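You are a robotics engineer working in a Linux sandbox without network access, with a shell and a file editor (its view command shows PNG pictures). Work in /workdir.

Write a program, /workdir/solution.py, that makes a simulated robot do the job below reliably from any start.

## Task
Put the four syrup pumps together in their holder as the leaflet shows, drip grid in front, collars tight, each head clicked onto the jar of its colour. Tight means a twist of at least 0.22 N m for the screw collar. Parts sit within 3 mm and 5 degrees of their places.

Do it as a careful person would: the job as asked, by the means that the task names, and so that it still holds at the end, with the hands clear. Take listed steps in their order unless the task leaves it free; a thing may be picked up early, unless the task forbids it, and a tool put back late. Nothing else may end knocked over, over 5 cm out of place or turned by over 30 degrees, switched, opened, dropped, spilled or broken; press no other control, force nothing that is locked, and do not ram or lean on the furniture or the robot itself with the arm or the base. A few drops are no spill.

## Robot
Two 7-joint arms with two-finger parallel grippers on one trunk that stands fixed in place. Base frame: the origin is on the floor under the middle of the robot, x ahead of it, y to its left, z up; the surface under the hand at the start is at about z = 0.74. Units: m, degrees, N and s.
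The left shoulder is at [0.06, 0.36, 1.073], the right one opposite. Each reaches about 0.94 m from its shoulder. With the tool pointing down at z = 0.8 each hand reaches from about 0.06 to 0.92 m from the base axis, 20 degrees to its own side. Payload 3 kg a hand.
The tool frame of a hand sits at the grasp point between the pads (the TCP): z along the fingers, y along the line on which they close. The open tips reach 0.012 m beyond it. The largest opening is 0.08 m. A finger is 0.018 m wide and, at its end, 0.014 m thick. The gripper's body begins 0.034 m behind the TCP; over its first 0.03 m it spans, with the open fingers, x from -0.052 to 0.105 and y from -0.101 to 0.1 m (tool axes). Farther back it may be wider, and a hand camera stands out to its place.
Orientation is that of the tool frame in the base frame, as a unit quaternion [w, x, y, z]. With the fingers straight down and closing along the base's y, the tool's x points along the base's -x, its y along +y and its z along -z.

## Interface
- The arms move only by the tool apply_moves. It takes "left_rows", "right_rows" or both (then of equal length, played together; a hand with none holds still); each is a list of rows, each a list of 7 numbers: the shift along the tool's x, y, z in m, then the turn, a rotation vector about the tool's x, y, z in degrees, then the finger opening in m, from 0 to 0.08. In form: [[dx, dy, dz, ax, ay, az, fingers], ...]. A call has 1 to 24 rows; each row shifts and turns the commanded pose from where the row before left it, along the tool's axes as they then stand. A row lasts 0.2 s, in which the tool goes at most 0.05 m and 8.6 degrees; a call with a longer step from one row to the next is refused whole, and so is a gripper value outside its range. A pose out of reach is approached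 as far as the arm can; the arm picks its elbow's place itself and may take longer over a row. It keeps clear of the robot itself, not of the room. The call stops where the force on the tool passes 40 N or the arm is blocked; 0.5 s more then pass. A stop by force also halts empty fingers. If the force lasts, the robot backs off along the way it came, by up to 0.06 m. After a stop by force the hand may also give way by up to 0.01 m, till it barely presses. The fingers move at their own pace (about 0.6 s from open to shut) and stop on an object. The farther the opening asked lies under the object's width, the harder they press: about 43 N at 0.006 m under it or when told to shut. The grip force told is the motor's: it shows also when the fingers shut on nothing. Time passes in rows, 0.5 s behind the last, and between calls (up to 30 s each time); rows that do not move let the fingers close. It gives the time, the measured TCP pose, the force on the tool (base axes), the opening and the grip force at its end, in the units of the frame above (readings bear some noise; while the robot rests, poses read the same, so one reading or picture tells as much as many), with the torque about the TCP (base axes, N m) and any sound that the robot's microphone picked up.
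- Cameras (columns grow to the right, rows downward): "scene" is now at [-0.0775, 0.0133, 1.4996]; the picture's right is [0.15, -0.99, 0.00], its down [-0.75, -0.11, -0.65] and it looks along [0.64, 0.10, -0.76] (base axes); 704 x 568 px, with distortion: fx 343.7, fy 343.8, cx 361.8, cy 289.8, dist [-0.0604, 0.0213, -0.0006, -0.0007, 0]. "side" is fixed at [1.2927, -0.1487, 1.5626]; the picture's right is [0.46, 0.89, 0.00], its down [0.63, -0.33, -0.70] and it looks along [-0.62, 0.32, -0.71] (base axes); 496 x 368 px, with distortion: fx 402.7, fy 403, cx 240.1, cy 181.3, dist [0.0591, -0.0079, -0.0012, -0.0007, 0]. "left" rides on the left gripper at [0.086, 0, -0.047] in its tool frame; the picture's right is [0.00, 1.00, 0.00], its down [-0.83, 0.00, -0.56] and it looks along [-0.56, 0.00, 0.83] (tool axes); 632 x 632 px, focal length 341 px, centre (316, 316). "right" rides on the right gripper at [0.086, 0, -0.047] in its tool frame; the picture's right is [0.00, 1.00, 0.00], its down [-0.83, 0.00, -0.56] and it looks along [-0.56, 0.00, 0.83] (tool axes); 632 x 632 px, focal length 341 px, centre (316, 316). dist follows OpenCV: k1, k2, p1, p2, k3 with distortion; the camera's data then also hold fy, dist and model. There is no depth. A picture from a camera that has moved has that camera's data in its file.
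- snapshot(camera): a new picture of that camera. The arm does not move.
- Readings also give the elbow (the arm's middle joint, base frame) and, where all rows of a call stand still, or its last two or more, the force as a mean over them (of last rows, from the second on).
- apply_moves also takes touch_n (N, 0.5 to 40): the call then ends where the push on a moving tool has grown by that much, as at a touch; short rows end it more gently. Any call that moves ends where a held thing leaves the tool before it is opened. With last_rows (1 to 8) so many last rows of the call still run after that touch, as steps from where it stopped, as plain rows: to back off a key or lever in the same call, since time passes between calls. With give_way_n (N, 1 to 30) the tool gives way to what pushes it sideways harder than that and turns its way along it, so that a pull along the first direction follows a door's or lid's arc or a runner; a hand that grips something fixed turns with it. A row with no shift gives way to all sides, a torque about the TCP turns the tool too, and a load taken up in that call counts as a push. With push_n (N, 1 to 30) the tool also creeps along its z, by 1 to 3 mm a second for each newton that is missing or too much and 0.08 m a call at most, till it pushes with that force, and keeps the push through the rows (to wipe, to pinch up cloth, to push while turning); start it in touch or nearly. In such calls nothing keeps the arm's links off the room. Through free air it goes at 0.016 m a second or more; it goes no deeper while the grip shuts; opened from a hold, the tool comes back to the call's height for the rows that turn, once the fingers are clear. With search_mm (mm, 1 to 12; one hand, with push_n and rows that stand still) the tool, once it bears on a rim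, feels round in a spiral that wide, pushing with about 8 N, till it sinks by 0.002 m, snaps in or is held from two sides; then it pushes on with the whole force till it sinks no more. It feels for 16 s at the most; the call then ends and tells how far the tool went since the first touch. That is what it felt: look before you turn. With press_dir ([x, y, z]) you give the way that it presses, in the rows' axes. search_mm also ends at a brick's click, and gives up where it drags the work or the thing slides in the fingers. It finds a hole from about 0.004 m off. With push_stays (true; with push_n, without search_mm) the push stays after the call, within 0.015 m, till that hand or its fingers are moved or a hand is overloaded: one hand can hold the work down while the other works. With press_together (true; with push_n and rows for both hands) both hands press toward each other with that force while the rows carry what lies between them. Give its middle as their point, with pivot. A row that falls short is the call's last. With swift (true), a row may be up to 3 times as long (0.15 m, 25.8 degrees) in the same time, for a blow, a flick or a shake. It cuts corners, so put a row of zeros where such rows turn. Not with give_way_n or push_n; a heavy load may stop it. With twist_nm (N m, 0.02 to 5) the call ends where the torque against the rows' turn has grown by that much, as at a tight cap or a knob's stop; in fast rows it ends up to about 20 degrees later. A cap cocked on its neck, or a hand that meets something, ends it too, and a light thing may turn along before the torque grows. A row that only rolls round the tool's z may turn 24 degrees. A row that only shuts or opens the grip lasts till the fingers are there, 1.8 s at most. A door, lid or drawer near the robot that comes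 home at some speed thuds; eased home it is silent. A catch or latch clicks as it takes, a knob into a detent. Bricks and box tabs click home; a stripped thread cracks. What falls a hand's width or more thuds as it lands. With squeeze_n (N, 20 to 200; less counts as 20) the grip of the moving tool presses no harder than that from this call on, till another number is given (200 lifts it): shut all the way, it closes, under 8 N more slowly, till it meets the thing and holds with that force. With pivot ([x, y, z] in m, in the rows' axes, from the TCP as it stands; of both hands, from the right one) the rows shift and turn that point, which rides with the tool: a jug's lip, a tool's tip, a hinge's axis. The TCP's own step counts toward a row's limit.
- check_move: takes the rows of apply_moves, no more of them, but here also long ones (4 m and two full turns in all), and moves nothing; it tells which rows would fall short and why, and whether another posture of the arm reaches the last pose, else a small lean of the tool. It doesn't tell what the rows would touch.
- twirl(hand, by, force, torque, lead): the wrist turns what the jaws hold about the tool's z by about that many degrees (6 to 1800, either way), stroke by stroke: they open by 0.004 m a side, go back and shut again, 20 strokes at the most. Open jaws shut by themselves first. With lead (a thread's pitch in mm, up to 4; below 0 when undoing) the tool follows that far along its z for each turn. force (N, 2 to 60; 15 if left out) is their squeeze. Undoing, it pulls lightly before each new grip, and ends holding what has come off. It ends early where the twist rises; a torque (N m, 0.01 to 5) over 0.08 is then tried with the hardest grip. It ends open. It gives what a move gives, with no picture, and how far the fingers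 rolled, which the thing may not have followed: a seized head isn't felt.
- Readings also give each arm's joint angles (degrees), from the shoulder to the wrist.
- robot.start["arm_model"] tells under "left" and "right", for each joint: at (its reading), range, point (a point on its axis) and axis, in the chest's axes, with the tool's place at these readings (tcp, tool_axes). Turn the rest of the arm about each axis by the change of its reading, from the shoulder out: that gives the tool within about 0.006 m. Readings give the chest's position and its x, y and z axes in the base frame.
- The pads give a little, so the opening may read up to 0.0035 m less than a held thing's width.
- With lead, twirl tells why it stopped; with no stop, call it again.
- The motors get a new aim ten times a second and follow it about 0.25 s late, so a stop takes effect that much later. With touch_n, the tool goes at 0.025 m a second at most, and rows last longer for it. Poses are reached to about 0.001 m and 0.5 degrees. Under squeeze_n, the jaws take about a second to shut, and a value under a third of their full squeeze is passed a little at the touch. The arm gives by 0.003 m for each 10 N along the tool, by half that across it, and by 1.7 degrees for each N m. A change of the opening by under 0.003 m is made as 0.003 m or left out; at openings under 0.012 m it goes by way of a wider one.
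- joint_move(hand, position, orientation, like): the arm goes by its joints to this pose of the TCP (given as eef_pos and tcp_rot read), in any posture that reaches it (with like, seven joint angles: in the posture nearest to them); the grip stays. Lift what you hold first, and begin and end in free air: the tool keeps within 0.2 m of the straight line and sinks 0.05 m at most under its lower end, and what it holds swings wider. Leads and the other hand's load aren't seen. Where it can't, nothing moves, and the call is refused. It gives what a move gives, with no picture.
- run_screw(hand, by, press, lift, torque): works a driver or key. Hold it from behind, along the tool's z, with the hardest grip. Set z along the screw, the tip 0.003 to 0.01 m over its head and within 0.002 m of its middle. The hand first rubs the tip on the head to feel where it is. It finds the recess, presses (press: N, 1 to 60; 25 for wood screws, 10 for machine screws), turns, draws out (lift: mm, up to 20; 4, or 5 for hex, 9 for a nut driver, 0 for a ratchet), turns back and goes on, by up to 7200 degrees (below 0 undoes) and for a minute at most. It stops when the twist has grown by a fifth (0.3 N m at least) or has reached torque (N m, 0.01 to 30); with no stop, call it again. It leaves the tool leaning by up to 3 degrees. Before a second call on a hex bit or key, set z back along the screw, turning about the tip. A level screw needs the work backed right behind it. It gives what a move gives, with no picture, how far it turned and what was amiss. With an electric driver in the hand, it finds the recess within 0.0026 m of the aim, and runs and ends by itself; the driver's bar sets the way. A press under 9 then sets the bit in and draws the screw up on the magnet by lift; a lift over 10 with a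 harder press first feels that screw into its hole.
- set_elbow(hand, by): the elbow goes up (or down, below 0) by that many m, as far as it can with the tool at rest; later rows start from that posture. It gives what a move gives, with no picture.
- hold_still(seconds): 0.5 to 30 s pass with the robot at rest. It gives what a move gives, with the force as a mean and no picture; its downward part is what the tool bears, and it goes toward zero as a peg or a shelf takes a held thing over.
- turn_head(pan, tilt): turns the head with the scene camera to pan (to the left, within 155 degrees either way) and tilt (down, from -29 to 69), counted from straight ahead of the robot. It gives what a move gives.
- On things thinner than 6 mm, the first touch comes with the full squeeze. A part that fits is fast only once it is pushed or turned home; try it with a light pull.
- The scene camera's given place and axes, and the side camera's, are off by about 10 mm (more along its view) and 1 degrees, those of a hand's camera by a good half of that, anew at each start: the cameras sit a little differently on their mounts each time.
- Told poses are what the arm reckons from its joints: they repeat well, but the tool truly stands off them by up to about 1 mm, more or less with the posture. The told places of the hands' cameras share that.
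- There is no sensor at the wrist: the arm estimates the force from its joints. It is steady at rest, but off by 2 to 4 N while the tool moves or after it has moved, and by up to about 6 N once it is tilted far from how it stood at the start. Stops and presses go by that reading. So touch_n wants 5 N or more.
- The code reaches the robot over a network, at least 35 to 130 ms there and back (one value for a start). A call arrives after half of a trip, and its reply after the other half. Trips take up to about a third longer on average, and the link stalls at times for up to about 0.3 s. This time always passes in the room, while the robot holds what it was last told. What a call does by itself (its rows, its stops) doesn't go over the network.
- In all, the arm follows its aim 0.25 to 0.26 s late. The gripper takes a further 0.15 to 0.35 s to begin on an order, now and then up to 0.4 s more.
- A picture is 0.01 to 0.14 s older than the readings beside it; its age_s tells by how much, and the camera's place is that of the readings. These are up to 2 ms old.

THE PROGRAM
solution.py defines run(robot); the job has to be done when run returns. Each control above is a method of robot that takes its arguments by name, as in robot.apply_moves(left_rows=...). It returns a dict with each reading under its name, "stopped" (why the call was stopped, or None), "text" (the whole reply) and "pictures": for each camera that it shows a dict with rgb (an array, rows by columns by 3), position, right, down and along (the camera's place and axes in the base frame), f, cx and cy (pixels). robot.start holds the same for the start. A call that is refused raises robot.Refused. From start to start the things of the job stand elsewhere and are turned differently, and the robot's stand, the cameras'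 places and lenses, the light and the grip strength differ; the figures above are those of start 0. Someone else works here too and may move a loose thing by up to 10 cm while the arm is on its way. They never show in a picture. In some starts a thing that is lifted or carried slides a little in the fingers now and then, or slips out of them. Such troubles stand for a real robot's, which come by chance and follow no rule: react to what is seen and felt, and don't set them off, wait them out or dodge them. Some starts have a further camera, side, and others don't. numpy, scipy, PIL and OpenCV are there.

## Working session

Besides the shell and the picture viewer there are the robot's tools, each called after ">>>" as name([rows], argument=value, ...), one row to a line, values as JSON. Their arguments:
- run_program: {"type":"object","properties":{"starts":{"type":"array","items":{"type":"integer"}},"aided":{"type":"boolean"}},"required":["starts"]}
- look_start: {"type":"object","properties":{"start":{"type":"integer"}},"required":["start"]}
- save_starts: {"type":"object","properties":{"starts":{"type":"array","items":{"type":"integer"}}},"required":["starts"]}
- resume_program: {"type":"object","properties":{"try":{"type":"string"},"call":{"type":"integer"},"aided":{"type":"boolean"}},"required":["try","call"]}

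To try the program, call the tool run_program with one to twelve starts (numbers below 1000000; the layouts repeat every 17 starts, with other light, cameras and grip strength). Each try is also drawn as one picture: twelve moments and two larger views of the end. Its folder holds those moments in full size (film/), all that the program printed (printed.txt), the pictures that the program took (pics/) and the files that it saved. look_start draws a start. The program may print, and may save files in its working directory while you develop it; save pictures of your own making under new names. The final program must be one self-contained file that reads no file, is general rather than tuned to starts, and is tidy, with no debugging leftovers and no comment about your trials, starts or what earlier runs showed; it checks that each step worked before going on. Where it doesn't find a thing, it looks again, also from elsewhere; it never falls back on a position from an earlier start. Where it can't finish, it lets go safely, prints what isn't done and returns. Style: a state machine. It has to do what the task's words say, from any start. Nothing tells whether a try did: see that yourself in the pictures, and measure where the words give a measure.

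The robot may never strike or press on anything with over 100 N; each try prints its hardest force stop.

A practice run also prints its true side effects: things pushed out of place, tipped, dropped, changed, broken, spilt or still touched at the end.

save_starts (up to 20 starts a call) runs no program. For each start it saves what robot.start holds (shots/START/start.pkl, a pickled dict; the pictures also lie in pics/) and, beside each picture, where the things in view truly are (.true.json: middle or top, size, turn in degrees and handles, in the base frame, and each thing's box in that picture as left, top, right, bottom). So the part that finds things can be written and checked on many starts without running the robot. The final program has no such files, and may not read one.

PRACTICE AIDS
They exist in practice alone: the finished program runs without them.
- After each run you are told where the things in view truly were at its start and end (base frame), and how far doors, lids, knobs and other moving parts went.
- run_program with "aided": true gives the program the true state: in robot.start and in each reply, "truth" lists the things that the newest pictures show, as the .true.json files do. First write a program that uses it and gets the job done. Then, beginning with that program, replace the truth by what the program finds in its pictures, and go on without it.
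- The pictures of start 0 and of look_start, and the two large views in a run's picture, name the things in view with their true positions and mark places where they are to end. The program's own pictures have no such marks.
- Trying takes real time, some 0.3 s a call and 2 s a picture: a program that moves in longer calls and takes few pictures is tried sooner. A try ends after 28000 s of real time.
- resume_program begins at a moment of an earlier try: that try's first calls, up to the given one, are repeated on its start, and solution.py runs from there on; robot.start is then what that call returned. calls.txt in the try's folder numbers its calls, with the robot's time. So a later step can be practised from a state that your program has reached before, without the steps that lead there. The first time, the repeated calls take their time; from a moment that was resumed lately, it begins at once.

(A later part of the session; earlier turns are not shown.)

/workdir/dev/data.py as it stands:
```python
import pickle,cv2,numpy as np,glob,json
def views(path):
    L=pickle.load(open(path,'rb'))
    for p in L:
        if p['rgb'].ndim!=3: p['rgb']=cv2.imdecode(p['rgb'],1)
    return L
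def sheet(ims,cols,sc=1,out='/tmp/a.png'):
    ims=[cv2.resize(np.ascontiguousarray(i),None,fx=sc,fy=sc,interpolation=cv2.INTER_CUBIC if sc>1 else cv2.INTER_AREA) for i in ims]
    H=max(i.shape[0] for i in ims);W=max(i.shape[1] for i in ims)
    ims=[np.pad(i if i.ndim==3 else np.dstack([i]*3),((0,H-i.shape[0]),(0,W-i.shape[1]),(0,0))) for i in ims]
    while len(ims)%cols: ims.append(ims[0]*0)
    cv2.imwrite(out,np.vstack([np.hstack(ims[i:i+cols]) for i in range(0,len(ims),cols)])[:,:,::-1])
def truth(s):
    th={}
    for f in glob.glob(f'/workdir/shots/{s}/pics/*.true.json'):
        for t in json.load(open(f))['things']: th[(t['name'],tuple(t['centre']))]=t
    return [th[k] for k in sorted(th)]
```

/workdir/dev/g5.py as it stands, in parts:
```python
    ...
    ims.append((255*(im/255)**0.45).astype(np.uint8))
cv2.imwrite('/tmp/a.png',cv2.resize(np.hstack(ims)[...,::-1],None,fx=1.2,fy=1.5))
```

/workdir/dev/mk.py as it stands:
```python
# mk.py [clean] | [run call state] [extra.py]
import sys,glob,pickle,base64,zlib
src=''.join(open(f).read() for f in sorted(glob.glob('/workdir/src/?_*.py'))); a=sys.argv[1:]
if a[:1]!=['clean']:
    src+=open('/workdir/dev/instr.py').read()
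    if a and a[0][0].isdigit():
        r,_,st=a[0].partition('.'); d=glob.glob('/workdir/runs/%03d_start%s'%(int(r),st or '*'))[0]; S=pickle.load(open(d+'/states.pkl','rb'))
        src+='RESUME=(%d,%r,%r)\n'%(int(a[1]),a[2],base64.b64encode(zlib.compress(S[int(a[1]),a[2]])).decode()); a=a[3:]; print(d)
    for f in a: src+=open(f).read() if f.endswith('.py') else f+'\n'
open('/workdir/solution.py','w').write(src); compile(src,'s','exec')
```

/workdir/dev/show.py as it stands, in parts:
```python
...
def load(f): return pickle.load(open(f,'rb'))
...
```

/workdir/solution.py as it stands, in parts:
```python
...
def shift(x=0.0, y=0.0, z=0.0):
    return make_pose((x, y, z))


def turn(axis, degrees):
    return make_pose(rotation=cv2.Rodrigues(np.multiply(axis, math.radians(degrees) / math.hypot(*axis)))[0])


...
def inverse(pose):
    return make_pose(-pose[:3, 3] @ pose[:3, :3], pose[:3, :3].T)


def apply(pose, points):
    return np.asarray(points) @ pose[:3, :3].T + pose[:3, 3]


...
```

View /workdir/runs/050_start105/film.png

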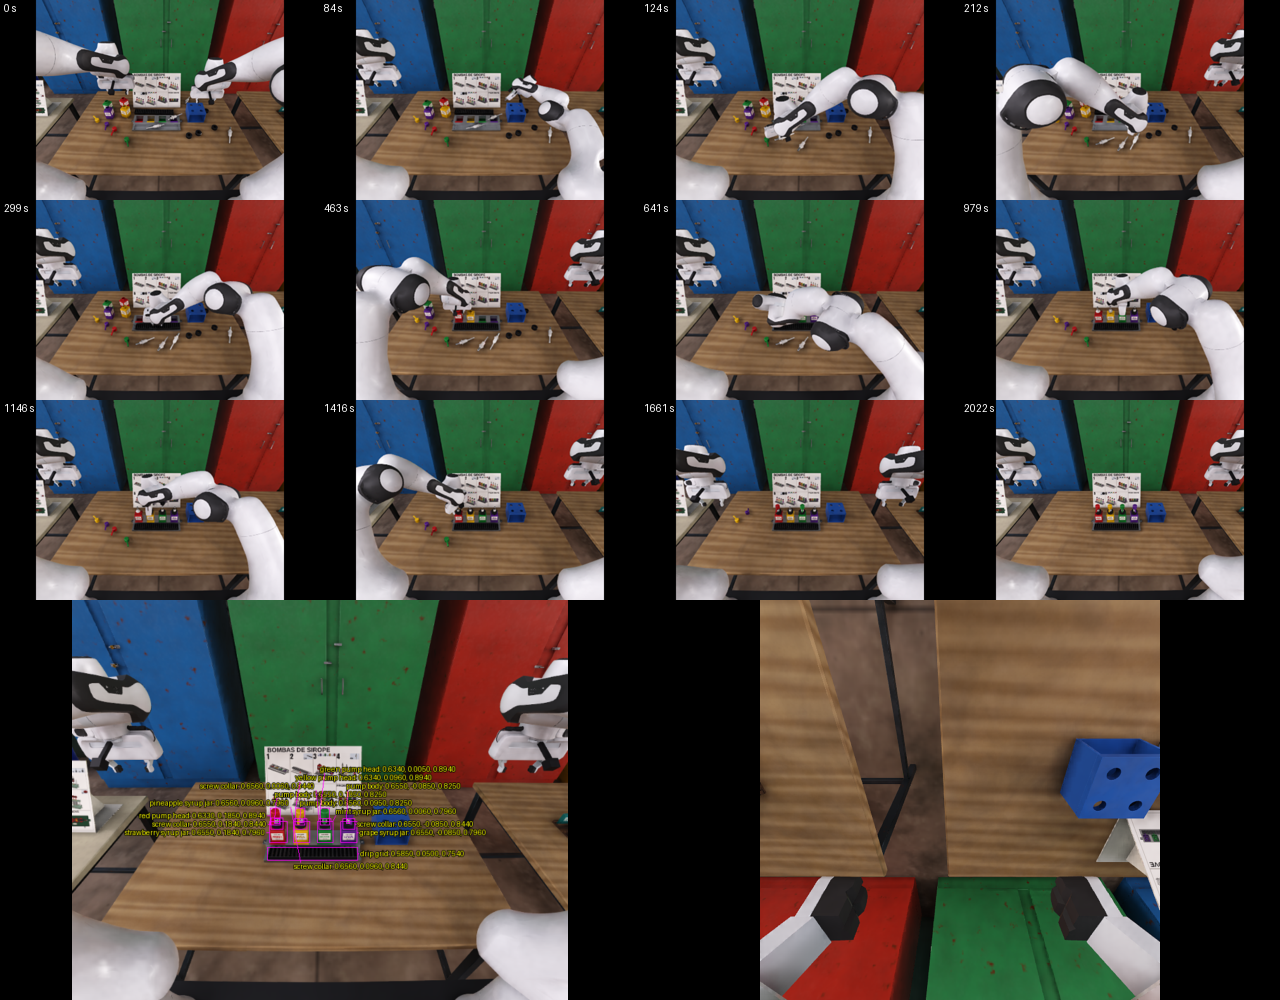

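>>> resume_program(try="runs/048_start89", call=510)

```text
start 89: the program ran to its end; ended at 1275 s after 13 calls; force stops 1, the hardest at 40 N; side effects: none; picture: runs/054_start89/film.png
truly, at the start (base frame, m): drip grid middle [0.742, -0.014, 0.75], turned -97.0 degrees; strawberry syrup jar middle [0.775, 0.209, 0.792], turned -100.0 degrees; pump body middle [0.551, -0.459, 0.752], turned -90.0 degrees; pineapple syrup jar middle [0.671, 0.214, 0.792], turned -97.0 degrees; pump body middle [0.361, -0.291, 0.752], turned -124.0 degrees; mint syrup jar middle [0.881, 0.28, 0.792], turned -81.0 degrees; pump body middle [0.707, -0.271, 0.752], turned -89.0 degrees; grape syrup jar middle [0.695, 0.322, 0.792], turned -69.0 degrees; pump body middle [0.739, -0.563, 0.752], turned -42.0 degrees; screw collar middle [0.494, -0.235, 0.749], turned -105.0 degrees; red pump head middle [0.575, 0.257, 0.754], turned -83.0 degrees; screw collar middle [0.582, -0.336, 0.749], turned -100.0 degrees; yellow pump head middle [0.453, 0.252, 0.754], turned -134.0 degrees; screw collar middle [0.59, -0.542, 0.749], turned 84.0 degrees; green pump head middle [0.45, 0.138, 0.754], turned -55.0 degrees; screw collar middle [0.653, -0.481, 0.749], turned -86.0 degrees
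truly, at the end (base frame, m): drip grid middle [0.584, -0.051, 0.754], turned -90.0 degrees; strawberry syrup jar middle [0.654, 0.085, 0.796], turned -90.0 degrees; pump body middle [0.656, -0.095, 0.825], turned 76.0 degrees; pineapple syrup jar middle [0.655, -0.005, 0.796], turned -90.0 degrees; pump body middle [0.654, 0.085, 0.825], turned -70.0 degrees; mint syrup jar middle [0.655, -0.095, 0.796], turned -89.0 degrees; pump body middle [0.656, -0.005, 0.825], turned 100.0 degrees; grape syrup jar middle [0.655, -0.185, 0.796], turned -91.0 degrees; pump body middle [0.654, -0.186, 0.825], turned -146.0 degrees; screw collar middle [0.655, -0.095, 0.844], turned -112.0 degrees; red pump head middle [0.575, 0.257, 0.754], turned -83.0 degrees; screw collar middle [0.654, 0.085, 0.844], turned -104.0 degrees; yellow pump head middle [0.641, -0.022, 0.894], turned -40.0 degrees; screw collar middle [0.655, -0.185, 0.844], turned 82.0 degrees; green pump head middle [0.634, -0.095, 0.894], turned -90.0 degrees; screw collar middle [0.655, -0.005, 0.844], turned -89.0 degrees
dev stop
Not done: red head not fitted, purple head not fitted, yellow head askew
calls 523 t 1275 real 35 cpu 2
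```

```bash
cd /workdir/dev; head -8 ../runs/054_start89/log.txt | cut -c1-150; cat > /tmp/t5.py <<'E'
import json,glob,os
F=sorted(glob.glob('/workdir/runs/050_start105/pics/*.json'),key=lambda f:int(os.path.basename(f).split('_')[0]))
for f in F[-110:]:
    p=json.load(open(f))
    if p['position'][2]<1.09: print(os.path.basename(f)[:-5],[round(x,2) for x in p['position']],[round(x,1) for x in p['along']],end='; ')
    else: print('.',end='')
E
python /tmp/t5.py
```

```text
510 CLICK t1236 left yellow head
511     apply r 24 T15 [0.6498, -0.0389, 1.0546] [1.0, 0.7, -2.1] 0.056 [13, 24, 19, 90, -8, 68, -183]
512     apply r 24 T15 [0.6344, -0.1561, 1.0721] [-0.6, -0.1, 0.4] 0.056 [8, 10, 12, 105, -2, 64, -149]
513     apply r 7 T15 [0.6302, -0.1897, 1.0769] [-0.1, 1.1, -0.5] 0.056 [7, 8, 10, 108, -2, 64, -139]
514     apply r 22  [0.5812, -0.5605, 1.1303] [-0.9, -0.2, -1.0] 0.056 [-12, 0, -9, 110, 0, 70, -22]
515     apply l 13  [0.6168, 0.2773, 1.0606] [0.1, -0.6, 1.2] 0.0 [0, 3, 9, 116, 0, 61, -81]
516     apply l 13  [0.6546, -0.0045, 0.9901] [0.0, 0.4, 0.5] 0.0 [12, 33, 24, 87, -14, 64, -140]
517     apply l 14 T8 [0.6553, -0.0049, 0.9356] [0.1, -0.8, 1.2] 0.0 [13, 36, 23, 89, -16, 58, -140]
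690_right [0.55, 0.28, 0.94] [-0.5, -0.2, -0.8]; 694_right [0.55, 0.28, 0.83] [-0.5, -0.2, -0.8]; 699_right [0.55, 0.28, 0.83] [-0.5, -0.2, -0.8]; 704_right [0.74, 0.0, 0.97] [-0.5, 0.0, -0.8]; 713_right [0.74, 0.01, 1.01] [-0.5, -0.0, -0.8]; 722_right [0.74, 0.01, 1.04] [-0.6, -0.0, -0.8]; 728_left [0.48, 0.37, 0.94] [0.6, -0.0, -0.8]; 732_left [0.48, 0.37, 0.84] [0.6, -0.0, -0.8]; ..................779_left [0.49, 0.37, 0.94] [0.6, -0.1, -0.8]; 783_left [0.49, 0.37, 0.84] [0.6, -0.0, -0.8]; 789_left [0.49, 0.37, 0.83] [0.6, -0.0, -0.8]; 794_left [0.57, 0.18, 0.97] [0.6, 0.0, -0.8]; 802_left [0.57, 0.18, 1.01] [0.6, 0.0, -0.8]; 812_left [0.74, 0.18, 1.03] [-0.6, -0.0, -0.8]; 816_left [0.52, 0.42, 0.94] [0.6, 0.1, -0.8]; 820_left [0.52, 0.42, 0.83] [0.6, 0.1, -0.8]; 825_left [0.52, 0.42, 0.83] [0.6, 0.1, -0.8]; ..................872_left [0.59, 0.46, 0.94] [0.4, 0.4, -0.8]; 876_left [0.59, 0.46, 0.84] [0.4, 0.4, -0.8]; 881_left [0.59, 0.46, 0.83] [0.4, 0.4, -0.8]; 889_left [0.74, 0.09, 0.97] [-0.6, 0.0, -0.8]; 899_left [0.74, 0.09, 1.02] [-0.6, 0.0, -0.8]; 910_right [0.57, 0.09, 1.04] [0.6, 0.0, -0.8]; 914_left [0.72, 0.57, 0.89] [0.2, -0.9, -0.4]; 917_left [0.72, 0.57, 0.8] [0.2, -0.9, -0.4]; 922_left [0.71, 0.57, 0.8] [0.2, -0.9, -0.4]; 926_left [0.63, 0.36, 0.88] [-0.2, -0.2, -1.0]; 931_left [0.65, 0.36, 0.98] [-0.2, -0.2, -1.0]; 934_left [0.56, 0.33, 0.92] [0.7, 0.1, -0.7]; 938_left [0.56, 0.33, 0.82] [0.7, 0.1, -0.7]; 944_left [0.56, 0.33, 0.82] [0.7, 0.1, -0.7]; 948_left [0.64, 0.34, 0.88] [-0.3, -0.1, -1.0]; ..................996_left [0.6, 0.41, 0.94] [0.4, -0.4, -0.8]; 1000_left [0.6, 0.41, 0.83] [0.4, -0.4, -0.8]; 1005_left [0.6, 0.41, 0.83] [0.4, -0.4, -0.8]; 1011_left [0.57, -0.08, 0.97] [0.6, 0.0, -0.8]; 1021_left [0.57, -0.08, 1.02] [0.6, -0.0, -0.8]; 1032_right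 [0.74, -0.08, 1.04] [-0.6, 0.0, -0.8]; ..................
```

```bash
cd /workdir/dev; sed -n '8,20p' ../runs/054_start89/log.txt | cut -c1-240; grep -h -B1 -A0 "passed\|40 N" ../runs/04[78]_*/log.txt | cut -c1-200 | head -20
```

```text
517     apply l 14 T8 [0.6553, -0.0049, 0.9356] [0.1, -0.8, 1.2] 0.0 [13, 36, 23, 89, -16, 58, -140]
518     apply l 19 T6 [0.6551, -0.0051, 0.9196] [-1.3, -0.5, 2.2] 0.0 [13, 38, 23, 90, -17, 56, -139]
519     apply l 10  [0.6557, -0.0052, 0.9197] [-4.4, 2.1, 15.3] 0.0 [13, 38, 23, 90, -17, 56, -139]
520     apply l 2  [0.6555, -0.0052, 0.9197] [-2.2, -2.1, 7.0] 0.0 [13, 38, 23, 90, -17, 56, -139]
521     apply l 9  [0.6552, -0.0045, 0.9863] [-0.2, -1.0, -1.4] 0.0 [12, 33, 25, 87, -15, 63, -140]
523   # sits yellow head q0.94 n122 [ 1.   0.2 -0.4] [-0.1  0.5  0.9] 
179     apply r 24 T20 [0.5905, 0.1426, 0.7793] [-5.9, -1.5, 7.8] 0.0399 [34, 56, 13, 78, -14, 48, -129]
180     apply r 24 T20 [0.5877, 0.1579, 0.7748] [-0.1, -0.2, 3.2] 0.0395 [35, 58, 13, 74, -15, 49, -128] stopped in row 20 (right hand): the force on the tool passed its limit at 40 N (the readin
--
439     twirl r 0  [0.6552, 0.0852, 0.8624] [-0.1, 0.0, -0.4] 0.0648 [22, 51, 21, 75, -20, 57, -43] fingers rolled: 360.0
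440     twirl r 0  [0.6551, 0.0851, 0.8609] [-0.3, -1.3, -0.1] 0.0655 [32, 49, 6, 76, -5, 56, 32] stopped: the force on the tool passed its limit at 40 N (the readings are from after the s fingers rol
```

```bash
cd /workdir/dev; python mk.py clean; python smoke.py 2>&1 | tail -2; awk 'length>120' ../solution.py; python unused.py; cd ..; grep -c "instrumentation\|pickle\|truth" solution.py; rm -rf dev/src_run055; cp -r src dev/src_run055; md5sum solution.py
```

```text
pick: the body is no longer where it was
smoke ok
unused: []
undefined: set()
0
15a21060677f2ca1d14402a0055e2ccd  solution.py
```

>>> run_program(starts=[106,107,108,109,110,111,112,113,114,115,116,117])

```text
start 106: the program ran to its end; ended at 1681 s after 752 calls; force stops 0; side effects: none; picture: runs/055_start106/film.png
truly, at the start (base frame, m): drip grid middle [0.742, -0.014, 0.75], turned -97.0 degrees; strawberry syrup jar middle [0.775, 0.209, 0.792], turned -100.0 degrees; pump body middle [0.551, -0.46, 0.752], turned -90.0 degrees; pineapple syrup jar middle [0.671, 0.214, 0.792], turned -97.0 degrees; pump body middle [0.361, -0.291, 0.752], turned -124.0 degrees; mint syrup jar middle [0.881, 0.28, 0.792], turned -81.0 degrees; pump body middle [0.707, -0.272, 0.752], turned -89.0 degrees; grape syrup jar middle [0.695, 0.322, 0.792], turned -69.0 degrees; pump body middle [0.739, -0.563, 0.752], turned -42.0 degrees; screw collar middle [0.494, -0.235, 0.749], turned -105.0 degrees; red pump head middle [0.575, 0.257, 0.754], turned -83.0 degrees; screw collar middle [0.582, -0.336, 0.749], turned -100.0 degrees; yellow pump head middle [0.453, 0.252, 0.754], turned -134.0 degrees; screw collar middle [0.589, -0.543, 0.749], turned 84.0 degrees; green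 pump head middle [0.45, 0.138, 0.754], turned -55.0 degrees; screw collar middle [0.653, -0.482, 0.749], turned -86.0 degrees
truly, at the end (base frame, m): drip grid middle [0.585, -0.049, 0.754], turned -90.0 degrees; strawberry syrup jar middle [0.655, 0.085, 0.796], turned -89.0 degrees; pump body middle [0.655, -0.095, 0.825], turned -112.0 degrees; pineapple syrup jar middle [0.656, -0.004, 0.796], turned -90.0 degrees; pump body middle [0.656, 0.085, 0.825], turned -53.0 degrees; mint syrup jar middle [0.655, -0.095, 0.796], turned -90.0 degrees; pump body middle [0.656, -0.005, 0.825], turned 150.0 degrees; grape syrup jar middle [0.656, -0.186, 0.796], turned -89.0 degrees; pump body middle [0.655, -0.185, 0.825], turned -34.0 degrees; screw collar middle [0.655, -0.095, 0.844], turned -116.0 degrees; red pump head middle [0.634, 0.085, 0.894], turned -91.0 degrees; screw collar middle [0.655, 0.085, 0.844], turned -107.0 degrees; yellow pump head middle [0.634, -0.005, 0.895], turned -90.0 degrees; screw collar middle [0.656, -0.186, 0.844], turned 81.0 degrees; green pump head middle [0.633, -0.095, 0.895], turned -91.0 degrees; screw collar middle [0.656, -0.004, 0.844], turned -93.0 degrees
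carry: the hand was stopped: stopped in row 5 (right hand): the held thing left the tool; the commanded pose is now the measured one
carry: the hand was stopped: stopped in row 7 (left hand): the held thing left the tool; the commanded pose is now the measured one
The four pumps stand finished in their holder.

start 107: the program ran to its end; ended at 1552 s after 739 calls; force stops 0; side effects: none; picture: runs/055_start107/film.png
truly, at the start (base frame, m): drip grid middle [0.753, 0.16, 0.75], turned -98.0 degrees; strawberry syrup jar middle [0.772, 0.441, 0.792], turned -67.0 degrees; pump body middle [0.713, -0.056, 0.752], turned -97.0 degrees; pineapple syrup jar middle [0.661, 0.412, 0.792], turned 3.0 degrees; pump body middle [0.867, -0.168, 0.752], turned -80.0 degrees; mint syrup jar middle [0.797, 0.545, 0.792], turned -97.0 degrees; pump body middle [0.598, 0.011, 0.758], turned -4.0 degrees; grape syrup jar middle [0.664, 0.497, 0.792], turned 94.0 degrees; pump body middle [0.757, -0.295, 0.752], turned 134.0 degrees; screw collar middle [0.582, -0.078, 0.749], turned -173.0 degrees; red pump head middle [0.477, 0.395, 0.754], turned -93.0 degrees; screw collar middle [0.454, -0.121, 0.749], turned -98.0 degrees; yellow pump head middle [0.532, 0.59, 0.754], turned 66.0 degrees; screw collar middle [0.517, -0.228, 0.749], turned -117.0 degrees; green pump head middle [0.495, 0.331, 0.754], turned -102.0 degrees; screw collar middle [0.65, -0.308, 0.749], turned -92.0 degrees
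truly, at the end (base frame, m): drip grid middle [0.584, 0.151, 0.754], turned -90.0 degrees; strawberry syrup jar middle [0.655, 0.285, 0.796], turned -89.0 degrees; pump body middle [0.655, 0.105, 0.825], turned 45.0 degrees; pineapple syrup jar middle [0.655, 0.194, 0.796], turned 1.0 degrees; pump body middle [0.655, 0.014, 0.825], turned -141.0 degrees; mint syrup jar middle [0.655, 0.105, 0.796], turned -89.0 degrees; pump body middle [0.656, 0.286, 0.825], turned -149.0 degrees; grape syrup jar middle [0.655, 0.014, 0.796], turned 90.0 degrees; pump body middle [0.656, 0.194, 0.825], turned 108.0 degrees; screw collar middle [0.655, 0.285, 0.844], turned -179.0 degrees; red pump head middle [0.634, 0.286, 0.895], turned -90.0 degrees; screw collar middle [0.655, 0.014, 0.844], turned -103.0 degrees; yellow pump head middle [0.634, 0.194, 0.894], turned -90.0 degrees; screw collar middle [0.655, 0.105, 0.844], turned -120.0 degrees; green pump head middle [0.633, 0.105, 0.894], turned -90.0 degrees; screw collar middle [0.655, 0.194, 0.844], turned -140.0 degrees
carry: the hand was stopped: stopped in row 4 (left hand): the held thing left the tool; the commanded pose is now the measured one
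The four pumps stand finished in their holder.

start 108: the program ran to its end; ended at 1918 s after 923 calls; force stops 0; side effects: none; picture: runs/055_start108/film.png
truly, at the start (base frame, m): drip grid middle [0.772, 0.135, 0.75], turned -97.0 degrees; strawberry syrup jar middle [0.765, 0.403, 0.792], turned 167.0 degrees; pump body middle [0.627, -0.102, 0.753], turned -91.0 degrees; pineapple syrup jar middle [0.679, 0.377, 0.792], turned -89.0 degrees; pump body middle [0.579, 0.074, 0.756], turned 159.0 degrees; mint syrup jar middle [0.767, 0.5, 0.792], turned -75.0 degrees; pump body middle [0.787, -0.353, 0.752], turned -115.0 degrees; grape syrup jar middle [0.677, 0.497, 0.792], turned -70.0 degrees; pump body middle [0.552, -0.044, 0.763], turned -39.0 degrees; screw collar middle [0.553, -0.132, 0.749], turned -127.0 degrees; red pump head middle [0.453, 0.302, 0.754], turned -67.0 degrees; screw collar middle [0.473, -0.17, 0.749], turned -117.0 degrees; yellow pump head middle [0.579, 0.565, 0.754], turned -88.0 degrees; screw collar middle [0.543, -0.345, 0.749], turned -102.0 degrees; green pump head middle [0.499, 0.233, 0.754], turned -103.0 degrees; screw collar middle [0.655, -0.376, 0.749], turned -94.0 degrees
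truly, at the end (base frame, m): drip grid middle [0.585, 0.099, 0.754], turned -90.0 degrees; strawberry syrup jar middle [0.655, 0.235, 0.796], turned -179.0 degrees; pump body middle [0.655, 0.055, 0.825], turned -120.0 degrees; pineapple syrup jar middle [0.655, 0.145, 0.796], turned -89.0 degrees; pump body middle [0.654, 0.235, 0.825], turned 135.0 degrees; mint syrup jar middle [0.655, 0.055, 0.796], turned 1.0 degrees; pump body middle [0.656, -0.036, 0.825], turned -154.0 degrees; grape syrup jar middle [0.656, -0.036, 0.796], turned -90.0 degrees; pump body middle [0.655, 0.145, 0.825], turned 12.0 degrees; screw collar middle [0.656, -0.036, 0.844], turned -133.0 degrees; red pump head middle [0.632, 0.235, 0.894], turned -90.0 degrees; screw collar middle [0.655, 0.055, 0.844], turned -123.0 degrees; yellow pump head middle [0.633, 0.145, 0.894], turned -90.0 degrees; screw collar middle [0.655, 0.235, 0.844], turned 136.0 degrees; green pump head middle [0.633, 0.055, 0.895], turned -90.0 degrees; screw collar middle [0.655, 0.145, 0.844], turned -99.0 degrees
release: the grid is not where it was put
carry: the hand was stopped: stopped in row 4 (left hand): the held thing left the tool; the commanded pose is now the measured one
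carry: the hand was stopped: stopped in row 4 (left hand): the held thing left the tool; the commanded pose is now the measured one
The four pumps stand finished in their holder.

start 109: the program ran to its end; ended at 1464 s after 649 calls; force stops 0; side effects: none; picture: runs/055_start109/film.png
truly, at the start (base frame, m): drip grid middle [0.752, 0.006, 0.75], turned -89.0 degrees; strawberry syrup jar middle [0.79, 0.235, 0.792], turned 72.0 degrees; pump body middle [0.49, 0.014, 0.752], turned 167.0 degrees; pineapple syrup jar middle [0.77, 0.318, 0.792], turned -83.0 degrees; pump body middle [0.467, -0.26, 0.752], turned 116.0 degrees; mint syrup jar middle [0.801, 0.475, 0.792], turned -53.0 degrees; pump body middle [0.833, -0.025, 0.752], turned -17.0 degrees; grape syrup jar middle [0.684, 0.404, 0.792], turned -92.0 degrees; pump body middle [0.828, -0.31, 0.752], turned 17.0 degrees; screw collar middle [0.573, -0.152, 0.749], turned 69.0 degrees; red pump head middle [0.474, 0.289, 0.754], turned -54.0 degrees; screw collar middle [0.593, -0.309, 0.749], turned 27.0 degrees; yellow pump head middle [0.464, 0.447, 0.754], turned -63.0 degrees; screw collar middle [0.524, -0.433, 0.749], turned 147.0 degrees; green pump head middle [0.628, 0.295, 0.754], turned -81.0 degrees; screw collar middle [0.605, -0.393, 0.749], turned -89.0 degrees
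truly, at the end (base frame, m): drip grid middle [0.584, 0.05, 0.754], turned -90.0 degrees; strawberry syrup jar middle [0.655, 0.184, 0.796], turned 91.0 degrees; pump body middle [0.656, 0.005, 0.825], turned 153.0 degrees; pineapple syrup jar middle [0.655, 0.094, 0.796], turned -90.0 degrees; pump body middle [0.655, -0.085, 0.825], turned -130.0 degrees; mint syrup jar middle [0.655, 0.005, 0.796], turned -89.0 degrees; pump body middle [0.655, 0.185, 0.825], turned -140.0 degrees; grape syrup jar middle [0.655, -0.085, 0.796], turned -90.0 degrees; pump body middle [0.656, 0.094, 0.825], turned 99.0 degrees; screw collar middle [0.655, -0.085, 0.844], turned 65.0 degrees; red pump head middle [0.633, 0.185, 0.894], turned -90.0 degrees; screw collar middle [0.655, 0.184, 0.844], turned 19.0 degrees; yellow pump head middle [0.634, 0.094, 0.894], turned -89.0 degrees; screw collar middle [0.655, 0.094, 0.844], turned 143.0 degrees; green pump head middle [0.634, 0.005, 0.895], turned -89.0 degrees; screw collar middle [0.655, 0.005, 0.844], turned -96.0 degrees
The four pumps stand finished in their holder.

start 110: the program ran to its end; ended at 1924 s after 945 calls; force stops 0; side effects: none; picture: runs/055_start110/film.png
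truly, at the start (base frame, m): drip grid middle [0.538, 0.048, 0.75], turned 95.0 degrees; strawberry syrup jar middle [0.479, -0.24, 0.792], turned 103.0 degrees; pump body middle [0.673, 0.581, 0.752], turned 76.0 degrees; pineapple syrup jar middle [0.586, -0.175, 0.792], turned 85.0 degrees; pump body middle [0.919, 0.454, 0.752], turned -7.0 degrees; mint syrup jar middle [0.477, -0.372, 0.792], turned 128.0 degrees; pump body middle [0.493, 0.49, 0.752], turned -12.0 degrees; grape syrup jar middle [0.578, -0.325, 0.792], turned 84.0 degrees; pump body middle [0.72, 0.188, 0.758], turned -171.0 degrees; screw collar middle [0.758, 0.261, 0.749], turned -6.0 degrees; red pump head middle [0.705, -0.262, 0.754], turned 73.0 degrees; screw collar middle [0.848, 0.266, 0.749], turned 87.0 degrees; yellow pump head middle [0.722, -0.39, 0.754], turned 66.0 degrees; screw collar middle [0.73, 0.356, 0.749], turned -117.0 degrees; green pump head middle [0.805, -0.157, 0.754], turned -145.0 degrees; screw collar middle [0.665, 0.474, 0.749], turned 96.0 degrees
truly, at the end (base frame, m): drip grid middle [0.717, 0.051, 0.754], turned 90.0 degrees; strawberry syrup jar middle [0.645, -0.086, 0.796], turned 90.0 degrees; pump body middle [0.646, 0.185, 0.825], turned -69.0 degrees; pineapple syrup jar middle [0.646, 0.005, 0.796], turned 91.0 degrees; pump body middle [0.645, 0.006, 0.825], turned 167.0 degrees; mint syrup jar middle [0.645, 0.095, 0.796], turned 91.0 degrees; pump body middle [0.645, 0.095, 0.825], turned 105.0 degrees; grape syrup jar middle [0.645, 0.185, 0.796], turned 91.0 degrees; pump body middle [0.645, -0.085, 0.825], turned 30.0 degrees; screw collar middle [0.645, 0.095, 0.844], turned -4.0 degrees; red pump head middle [0.667, -0.085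, 0.894], turned 91.0 degrees; screw collar middle [0.646, 0.005, 0.844], turned 80.0 degrees; yellow pump head middle [0.667, 0.006, 0.894], turned 90.0 degrees; screw collar middle [0.645, 0.185, 0.844], turned -118.0 degrees; green pump head middle [0.667, 0.095, 0.894], turned 90.0 degrees; screw collar middle [0.645, -0.086, 0.844], turned 89.0 degrees
pick: the hand was stopped: stopped in row 5 (right hand): the held thing left the tool; the commanded pose is now the measured one
pick: the hand was stopped: stopped in row 5 (left hand): the held thing left the tool; the commanded pose is now the measured one
carry: the hand was stopped: stopped in row 6 (right hand): the held thing left the tool; the commanded pose is now the measured one
The four pumps stand finished in their holder.

start 111: the program ran to its end; ended at 1751 s after 779 calls; force stops 0; side effects: none; picture: runs/055_start111/film.png
truly, at the start (base frame, m): drip grid middle [0.724, 0.162, 0.75], turned -88.0 degrees; strawberry syrup jar middle [0.849, 0.436, 0.792], turned -107.0 degrees; pump body middle [0.632, 0.184, 0.813], turned -103.0 degrees; pineapple syrup jar middle [0.743, 0.407, 0.792], turned -122.0 degrees; pump body middle [0.598, 0.005, 0.758], turned -169.0 degrees; mint syrup jar middle [0.762, 0.517, 0.792], turned -173.0 degrees; pump body middle [0.857, -0.177, 0.752], turned 132.0 degrees; grape syrup jar middle [0.675, 0.498, 0.792], turned -71.0 degrees; pump body middle [0.504, -0.098, 0.753], turned 48.0 degrees; screw collar middle [0.445, -0.068, 0.749], turned -98.0 degrees; red pump head middle [0.583, 0.466, 0.754], turned -98.0 degrees; screw collar middle [0.438, -0.149, 0.749], turned -106.0 degrees; yellow pump head middle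 [0.528, 0.599, 0.754], turned -90.0 degrees; screw collar middle [0.537, -0.272, 0.749], turned -95.0 degrees; green pump head middle [0.437, 0.373, 0.754], turned -95.0 degrees; screw collar middle [0.706, -0.315, 0.749], turned -96.0 degrees
truly, at the end (base frame, m): drip grid middle [0.584, 0.149, 0.754], turned -90.0 degrees; strawberry syrup jar middle [0.656, 0.285, 0.796], turned -91.0 degrees; pump body middle [0.655, 0.284, 0.825], turned -70.0 degrees; pineapple syrup jar middle [0.656, 0.195, 0.796], turned -90.0 degrees; pump body middle [0.656, 0.194, 0.825], turned 61.0 degrees; mint syrup jar middle [0.656, 0.104, 0.796], turned 180.0 degrees; pump body middle [0.656, 0.105, 0.825], turned 84.0 degrees; grape syrup jar middle [0.656, 0.014, 0.796], turned -90.0 degrees; pump body middle [0.655, 0.014, 0.825], turned 84.0 degrees; screw collar middle [0.656, 0.014, 0.844], turned -104.0 degrees; red pump head middle [0.633, 0.284, 0.894], turned -89.0 degrees; screw collar middle [0.656, 0.104, 0.844], turned -114.0 degrees; yellow pump head middle [0.634, 0.195, 0.894], turned -90.0 degrees; screw collar middle [0.656, 0.195, 0.844], turned -99.0 degrees; green pump head middle [0.634, 0.105, 0.894], turned -89.0 degrees; screw collar middle [0.656, 0.285, 0.844], turned 136.0 degrees
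pick: the collar is no longer where it was
The four pumps stand finished in their holder.

start 112: the program ran to its end; ended at 1957 s after 885 calls; force stops 0; side effects: none; picture: runs/055_start112/film.png
truly, at the start (base frame, m): drip grid middle [0.755, 0.15, 0.75], turned -90.0 degrees; strawberry syrup jar middle [0.866, 0.436, 0.792], turned 15.0 degrees; pump body middle [0.46, 0.011, 0.752], turned 173.0 degrees; pineapple syrup jar middle [0.73, 0.403, 0.792], turned 58.0 degrees; pump body middle [0.653, -0.068, 0.758], turned 103.0 degrees; mint syrup jar middle [0.823, 0.568, 0.792], turned 105.0 degrees; pump body middle [0.755, -0.28, 0.758], turned 100.0 degrees; grape syrup jar middle [0.723, 0.494, 0.792], turned -83.0 degrees; pump body middle [0.797, -0.387, 0.752], turned -108.0 degrees; screw collar middle [0.583, -0.077, 0.749], turned -63.0 degrees; red pump head middle [0.46, 0.419, 0.754], turned -70.0 degrees; screw collar middle [0.524, -0.171, 0.749], turned -156.0 degrees; yellow pump head middle [0.619, 0.603, 0.754], turned -76.0 degrees; screw collar middle [0.526, -0.329, 0.749], turned 37.0 degrees; green pump head middle [0.493, 0.291, 0.754], turned -110.0 degrees; screw collar middle [0.679, -0.28, 0.749], turned -89.0 degrees
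truly, at the end (base frame, m): drip grid middle [0.584, 0.15, 0.754], turned -90.0 degrees; strawberry syrup jar middle [0.656, 0.285, 0.796], turned 91.0 degrees; pump body middle [0.655, 0.015, 0.825], turned -179.0 degrees; pineapple syrup jar middle [0.655, 0.194, 0.796], turned 91.0 degrees; pump body middle [0.656, 0.285, 0.825], turned -91.0 degrees; mint syrup jar middle [0.655, 0.106, 0.796], turned 90.0 degrees; pump body middle [0.655, 0.194, 0.825], turned 105.0 degrees; grape syrup jar middle [0.655, 0.014, 0.796], turned -89.0 degrees; pump body middle [0.655, 0.105, 0.825], turned 30.0 degrees; screw collar middle [0.655, 0.194, 0.844], turned -65.0 degrees; red pump head middle [0.634, 0.285, 0.894], turned -90.0 degrees; screw collar middle [0.655, 0.014, 0.844], turned -157.0 degrees; yellow pump head middle [0.633, 0.194, 0.894], turned -90.0 degrees; screw collar middle [0.655, 0.106, 0.844], turned 34.0 degrees; green pump head middle [0.633, 0.105, 0.894], turned -89.0 degrees; screw collar middle [0.656, 0.285, 0.844], turned -144.0 degrees
fit: the hand was stopped: stopped in row 6 (left hand): the held thing left the tool; the commanded pose is now the measured one
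fit: the hand was stopped: stopped in row 9 (right hand): the held thing left the tool; the commanded pose is now the measured one
pick: the collar is no longer where it was
pick: the hand was stopped: stopped in row 5 (right hand): the held thing left the tool; the commanded pose is now the measured one
The four pumps stand finished in their holder.

start 113: the program ran to its end; ended at 1523 s after 684 calls; force stops 0; side effects: none; picture: runs/055_start113/film.png
truly, at the start (base frame, m): drip grid middle [0.787, 0.089, 0.75], turned -96.0 degrees; strawberry syrup jar middle [0.854, 0.34, 0.792], turned -95.0 degrees; pump body middle [0.677, 0.164, 0.782], turned 41.0 degrees; pineapple syrup jar middle [0.68, 0.313, 0.792], turned -102.0 degrees; pump body middle [0.812, -0.173, 0.752], turned -134.0 degrees; mint syrup jar middle [0.865, 0.45, 0.792], turned -93.0 degrees; pump body middle [0.59, -0.361, 0.752], turned 86.0 degrees; grape syrup jar middle [0.771, 0.384, 0.792], turned -118.0 degrees; pump body middle [0.491, -0.187, 0.752], turned 0.0 degrees; screw collar middle [0.579, -0.187, 0.749], turned -159.0 degrees; red pump head middle [0.476, 0.272, 0.754], turned -107.0 degrees; screw collar middle [0.589, -0.284, 0.749], turned -107.0 degrees; yellow pump head middle [0.463, 0.389, 0.754], turned -77.0 degrees; screw collar middle [0.513, -0.459, 0.749], turned 8.0 degrees; green pump head middle [0.489, 0.173, 0.754], turned -51.0 degrees; screw collar middle [0.78, -0.401, 0.749], turned 142.0 degrees
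truly, at the end (base frame, m): drip grid middle [0.584, 0.049, 0.754], turned -90.0 degrees; strawberry syrup jar middle [0.656, 0.184, 0.796], turned -89.0 degrees; pump body middle [0.655, -0.086, 0.825], turned -45.0 degrees; pineapple syrup jar middle [0.655, 0.095, 0.796], turned -89.0 degrees; pump body middle [0.655, 0.185, 0.825], turned 115.0 degrees; mint syrup jar middle [0.656, 0.005, 0.796], turned 1.0 degrees; pump body middle [0.655, 0.095, 0.825], turned -138.0 degrees; grape syrup jar middle [0.655, -0.086, 0.796], turned -89.0 degrees; pump body middle [0.656, 0.005, 0.825], turned 27.0 degrees; screw collar middle [0.656, 0.005, 0.844], turned -165.0 degrees; red pump head middle [0.633, 0.185, 0.894], turned -90.0 degrees; screw collar middle [0.656, 0.184, 0.844], turned -160.0 degrees; yellow pump head middle [0.633, 0.095, 0.894], turned -90.0 degrees; screw collar middle [0.655, 0.095, 0.844], turned 2.0 degrees; green pump head middle [0.634, 0.004, 0.894], turned -90.0 degrees; screw collar middle [0.655, -0.086, 0.844], turned 136.0 degrees
The four pumps stand finished in their holder.

start 114: the program ran to its end; ended at 1580 s after 695 calls; force stops 0; side effects: none; picture: runs/055_start114/film.png
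truly, at the start (base frame, m): drip grid middle [0.73, 0.117, 0.75], turned -91.0 degrees; strawberry syrup jar middle [0.752, 0.412, 0.792], turned -82.0 degrees; pump body middle [0.705, -0.318, 0.752], turned -51.0 degrees; pineapple syrup jar middle [0.675, 0.41, 0.792], turned -94.0 degrees; pump body middle [0.909, -0.179, 0.752], turned 144.0 degrees; mint syrup jar middle [0.817, 0.538, 0.792], turned -105.0 degrees; pump body middle [0.763, -0.293, 0.752], turned 10.0 degrees; grape syrup jar middle [0.668, 0.49, 0.792], turned -80.0 degrees; pump body middle [0.5, -0.37, 0.752], turned 87.0 degrees; screw collar middle [0.492, -0.08, 0.749], turned -143.0 degrees; red pump head middle [0.472, 0.371, 0.754], turned -104.0 degrees; screw collar middle [0.507, -0.165, 0.749], turned -21.0 degrees; yellow pump head middle [0.615, 0.604, 0.754], turned 90.0 degrees; screw collar middle [0.454, -0.248, 0.749], turned 82.0 degrees; green pump head middle [0.579, 0.409, 0.754], turned -123.0 degrees; screw collar middle [0.596, -0.209, 0.749], turned -98.0 degrees
truly, at the end (base frame, m): drip grid middle [0.584, 0.149, 0.754], turned -90.0 degrees; strawberry syrup jar middle [0.655, 0.285, 0.796], turned -89.0 degrees; pump body middle [0.655, 0.106, 0.825], turned 83.0 degrees; pineapple syrup jar middle [0.656, 0.194, 0.796], turned -90.0 degrees; pump body middle [0.656, 0.285, 0.825], turned -50.0 degrees; mint syrup jar middle [0.655, 0.105, 0.796], turned -88.0 degrees; grape syrup jar middle [0.655, 0.016, 0.796], turned -90.0 degrees; pump body middle [0.656, 0.194, 0.825], turned 105.0 degrees; screw collar middle [0.655, 0.016, 0.844], turned -151.0 degrees; red pump head middle [0.634, 0.285, 0.894], turned -90.0 degrees; screw collar middle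 [0.655, 0.105, 0.844], turned -26.0 degrees; yellow pump head middle [0.634, 0.194, 0.894], turned -89.0 degrees; screw collar middle [0.656, 0.194, 0.844], turned 75.0 degrees; green pump head middle [0.633, 0.106, 0.894], turned -90.0 degrees; screw collar middle [0.655, 0.285, 0.844], turned -100.0 degrees; purple pump head middle [0.633, 0.015, 0.894], turned -90.0 degrees
pick: the fingers do not hold the collar
The four pumps stand finished in their holder.

start 115: the program ran to its end; ended at 1443 s after 642 calls; force stops 0; side effects: none; picture: runs/055_start115/film.png
truly, at the start (base frame, m): drip grid middle [0.795, -0.011, 0.75], turned -95.0 degrees; strawberry syrup jar middle [0.845, 0.302, 0.792], turned -58.0 degrees; pump body middle [0.481, -0.179, 0.752], turned -85.0 degrees; pineapple syrup jar middle [0.715, 0.254, 0.792], turned 174.0 degrees; pump body middle [0.707, -0.228, 0.752], turned 99.0 degrees; mint syrup jar middle [0.723, 0.438, 0.792], turned -118.0 degrees; pump body middle [0.578, -0.463, 0.752], turned -12.0 degrees; grape syrup jar middle [0.749, 0.352, 0.792], turned -93.0 degrees; pump body middle [0.9, -0.298, 0.753], turned 25.0 degrees; screw collar middle [0.603, -0.219, 0.749], turned -7.0 degrees; red pump head middle [0.513, 0.309, 0.754], turned -85.0 degrees; screw collar middle [0.532, -0.334, 0.749], turned -84.0 degrees; yellow pump head middle [0.509, 0.445, 0.754], turned -58.0 degrees; screw collar middle [0.617, -0.301, 0.749], turned 158.0 degrees; green pump head middle [0.605, 0.245, 0.754], turned -101.0 degrees; screw collar middle [0.648, -0.453, 0.749], turned -101.0 degrees
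truly, at the end (base frame, m): drip grid middle [0.634, -0.001, 0.754], turned -90.0 degrees; strawberry syrup jar middle [0.705, 0.135, 0.796], turned -89.0 degrees; pump body middle [0.705, 0.044, 0.825], turned 101.0 degrees; pineapple syrup jar middle [0.705, 0.045, 0.796], turned -180.0 degrees; pump body middle [0.706, 0.135, 0.825], turned 6.0 degrees; mint syrup jar middle [0.706, -0.045, 0.796], turned -179.0 degrees; pump body middle [0.705, -0.046, 0.825], turned -34.0 degrees; grape syrup jar middle [0.705, -0.136, 0.796], turned -90.0 degrees; screw collar middle [0.705, 0.045, 0.844], turned -9.0 degrees; red pump head middle [0.684, 0.135, 0.894], turned -90.0 degrees; screw collar middle [0.705, 0.135, 0.844], turned 155.0 degrees; yellow pump head middle [0.683, 0.044, 0.895], turned -90.0 degrees; screw collar middle [0.705, -0.136, 0.844], turned 137.0 degrees; green pump head middle [0.683, -0.046, 0.894], turned -90.0 degrees; screw collar middle [0.706, -0.045, 0.844], turned -104.0 degrees; purple pump head middle [0.683, -0.135, 0.894], turned -90.0 degrees
The four pumps stand finished in their holder.

start 116: the program ran to its end; ended at 1987 s after 934 calls; force stops 0; side effects: none; picture: runs/055_start116/film.png
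truly, at the start (base frame, m): drip grid middle [0.567, -0.082, 0.75], turned 93.0 degrees; strawberry syrup jar middle [0.487, -0.257, 0.792], turned 96.0 degrees; pump body middle [0.655, 0.181, 0.753], turned 112.0 degrees; pineapple syrup jar middle [0.569, -0.323, 0.792], turned 101.0 degrees; pump body middle [0.482, 0.217, 0.752], turned -173.0 degrees; mint syrup jar middle [0.42, -0.413, 0.792], turned 60.0 degrees; pump body middle [0.852, 0.31, 0.752], turned -162.0 degrees; grape syrup jar middle [0.594, -0.444, 0.792], turned 74.0 degrees; pump body middle [0.709, 0.092, 0.758], turned 172.0 degrees; screw collar middle [0.753, 0.21, 0.749], turned -35.0 degrees; red pump head middle [0.827, -0.348, 0.754], turned 97.0 degrees; screw collar middle [0.728, 0.328, 0.749], turned 104.0 degrees; yellow pump head middle [0.857, -0.505, 0.754], turned 83.0 degrees; screw collar middle [0.617, 0.452, 0.749], turned 173.0 degrees; green pump head middle [0.697, -0.329, 0.754], turned 63.0 degrees; screw collar middle [0.712, 0.411, 0.749], turned 97.0 degrees
truly, at the end (base frame, m): drip grid middle [0.716, -0.05, 0.754], turned 90.0 degrees; strawberry syrup jar middle [0.645, -0.185, 0.796], turned 91.0 degrees; pump body middle [0.645, -0.004, 0.825], turned -128.0 degrees; pineapple syrup jar middle [0.645, -0.095, 0.796], turned 91.0 degrees; pump body middle [0.646, -0.095, 0.825], turned -87.0 degrees; mint syrup jar middle [0.646, -0.005, 0.796], turned -180.0 degrees; pump body middle [0.645, 0.085, 0.825], turned -59.0 degrees; grape syrup jar middle [0.645, 0.085, 0.796], turned 91.0 degrees; pump body middle [0.645, -0.185, 0.825], turned 74.0 degrees; screw collar middle [0.645, 0.085, 0.844], turned -60.0 degrees; red pump head middle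 [0.667, -0.185, 0.894], turned 90.0 degrees; screw collar middle [0.646, -0.005, 0.844], turned 94.0 degrees; yellow pump head middle [0.668, -0.095, 0.894], turned 90.0 degrees; screw collar middle [0.645, -0.185, 0.844], turned 173.0 degrees; green pump head middle [0.667, -0.004, 0.894], turned 90.0 degrees; screw collar middle [0.645, -0.095, 0.844], turned 81.0 degrees
release: the green jar is not where it was put
The green jar is not in its seat.
pick: the green jar is no longer where it was
carry: the hand was stopped: stopped in row 7 (left hand): the held thing left the tool; the commanded pose is now the measured one
The four pumps stand finished in their holder.

start 117: the program ran to its end; ended at 1549 s after 664 calls; force stops 0; side effects: none; picture: runs/055_start117/film.png
truly, at the start (base frame, m): drip grid middle [0.802, 0.003, 0.75], turned -91.0 degrees; strawberry syrup jar middle [0.811, 0.271, 0.792], turned -109.0 degrees; pump body middle [0.464, -0.035, 0.752], turned 44.0 degrees; pineapple syrup jar middle [0.724, 0.264, 0.792], turned -101.0 degrees; pump body middle [0.882, -0.318, 0.752], turned -17.0 degrees; mint syrup jar middle [0.893, 0.372, 0.792], turned -66.0 degrees; pump body middle [0.609, -0.364, 0.753], turned 114.0 degrees; grape syrup jar middle [0.725, 0.35, 0.792], turned -92.0 degrees; pump body middle [0.808, -0.52, 0.758], turned 58.0 degrees; screw collar middle [0.566, -0.238, 0.749], turned -155.0 degrees; red pump head middle [0.553, 0.312, 0.754], turned -103.0 degrees; screw collar middle [0.537, -0.316, 0.749], turned -110.0 degrees; yellow pump head middle [0.717, 0.453, 0.754], turned 76.0 degrees; screw collar middle [0.614, -0.477, 0.749], turned 93.0 degrees; green pump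 head middle [0.519, 0.167, 0.754], turned -101.0 degrees; screw collar middle [0.751, -0.467, 0.749], turned -87.0 degrees
truly, at the end (base frame, m): drip grid middle [0.634, -0.001, 0.754], turned -90.0 degrees; strawberry syrup jar middle [0.705, 0.135, 0.796], turned -91.0 degrees; pump body middle [0.705, 0.135, 0.825], turned -24.0 degrees; pineapple syrup jar middle [0.706, 0.045, 0.796], turned -90.0 degrees; pump body middle [0.706, 0.045, 0.825], turned 72.0 degrees; mint syrup jar middle [0.705, -0.045, 0.796], turned -89.0 degrees; pump body middle [0.706, -0.135, 0.825], turned -165.0 degrees; grape syrup jar middle [0.706, -0.136, 0.796], turned -90.0 degrees; pump body middle [0.705, -0.045, 0.825], turned 35.0 degrees; screw collar middle [0.705, -0.045, 0.844], turned -158.0 degrees; red pump head middle [0.683, 0.135, 0.894], turned -90.0 degrees; screw collar middle [0.705, 0.135, 0.844], turned 141.0 degrees; yellow pump head middle [0.684, 0.045, 0.894], turned -90.0 degrees; screw collar middle [0.706, 0.045, 0.844], turned 86.0 degrees; green pump head middle [0.683, -0.045, 0.894], turned -90.0 degrees; screw collar middle [0.706, -0.136, 0.844], turned -94.0 degrees
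The four pumps stand finished in their holder.
```

```bash
cd /workdir; md5sum solution.py runs/055_start117/solution.py; cd dev; cat > /tmp/t6.py <<'E'
from off import *
H={106:(.655,-.05,180),107:(.655,.15,180),108:(.655,.1,180),109:(.655,.05,180),110:(.645,.05,0),111:(.655,.15,180),112:(.655,.15,180),113:(.655,.05,180),114:(.655,.15,180),115:(.705,0,180),116:(.645,-.05,0),117:(.705,0,180)}
ims=[]
for s,(x,y,yaw) in H.items():
    F=sorted(glob.glob('/workdir/runs/055_start%d/pics/*.json'%s),key=lambda f:int(os.path.basename(f).split('_')[0]))[-18:]
    hp=shift(x,y,.74)@turn(Z,yaw); best=None
    C=apply(hp,[(a,b,c) for a in(-.03,.1) for b in(-.18,.18) for c in(0,.17)])
    for f in F:
        p=json.load(open(f)); R=np.array([p['right'],p['down'],p['along']]).T; l=(C-p['position'])@R; px=l[:,:2]/l[:,2:]*p['f']+316
        out=np.maximum(0,np.maximum(-px,px-632)).max(); e=apply(inverse(hp),p['position'])
        sc=e[0]-0.25*abs(e[1]-0.1)-out/300
        if best is None or sc>best[0]: best=(sc,f,px)
    im=cv2.imread(best[1][:-4]+'png'); c=(best[2].min(0)+best[2].max(0))/2; r=int(np.ptp(best[2],axis=0).max())
    im=cv2.resize(cv2.getRectSubPix(im,(r,r),tuple(map(float,c))),(360,360)); cv2.putText(im,str(s),(4,20),0,.7,(0,255,255),2); ims.append(im)
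cv2.imwrite('/tmp/a.png',np.vstack([np.hstack(ims[k:k+4]) for k in(0,4,8)]))
E
PYTHONPATH=.:$PYTHONPATH python /tmp/t6.py
```

```text
15a21060677f2ca1d14402a0055e2ccd  solution.py
15a21060677f2ca1d14402a0055e2ccd  runs/055_start117/solution.py
```

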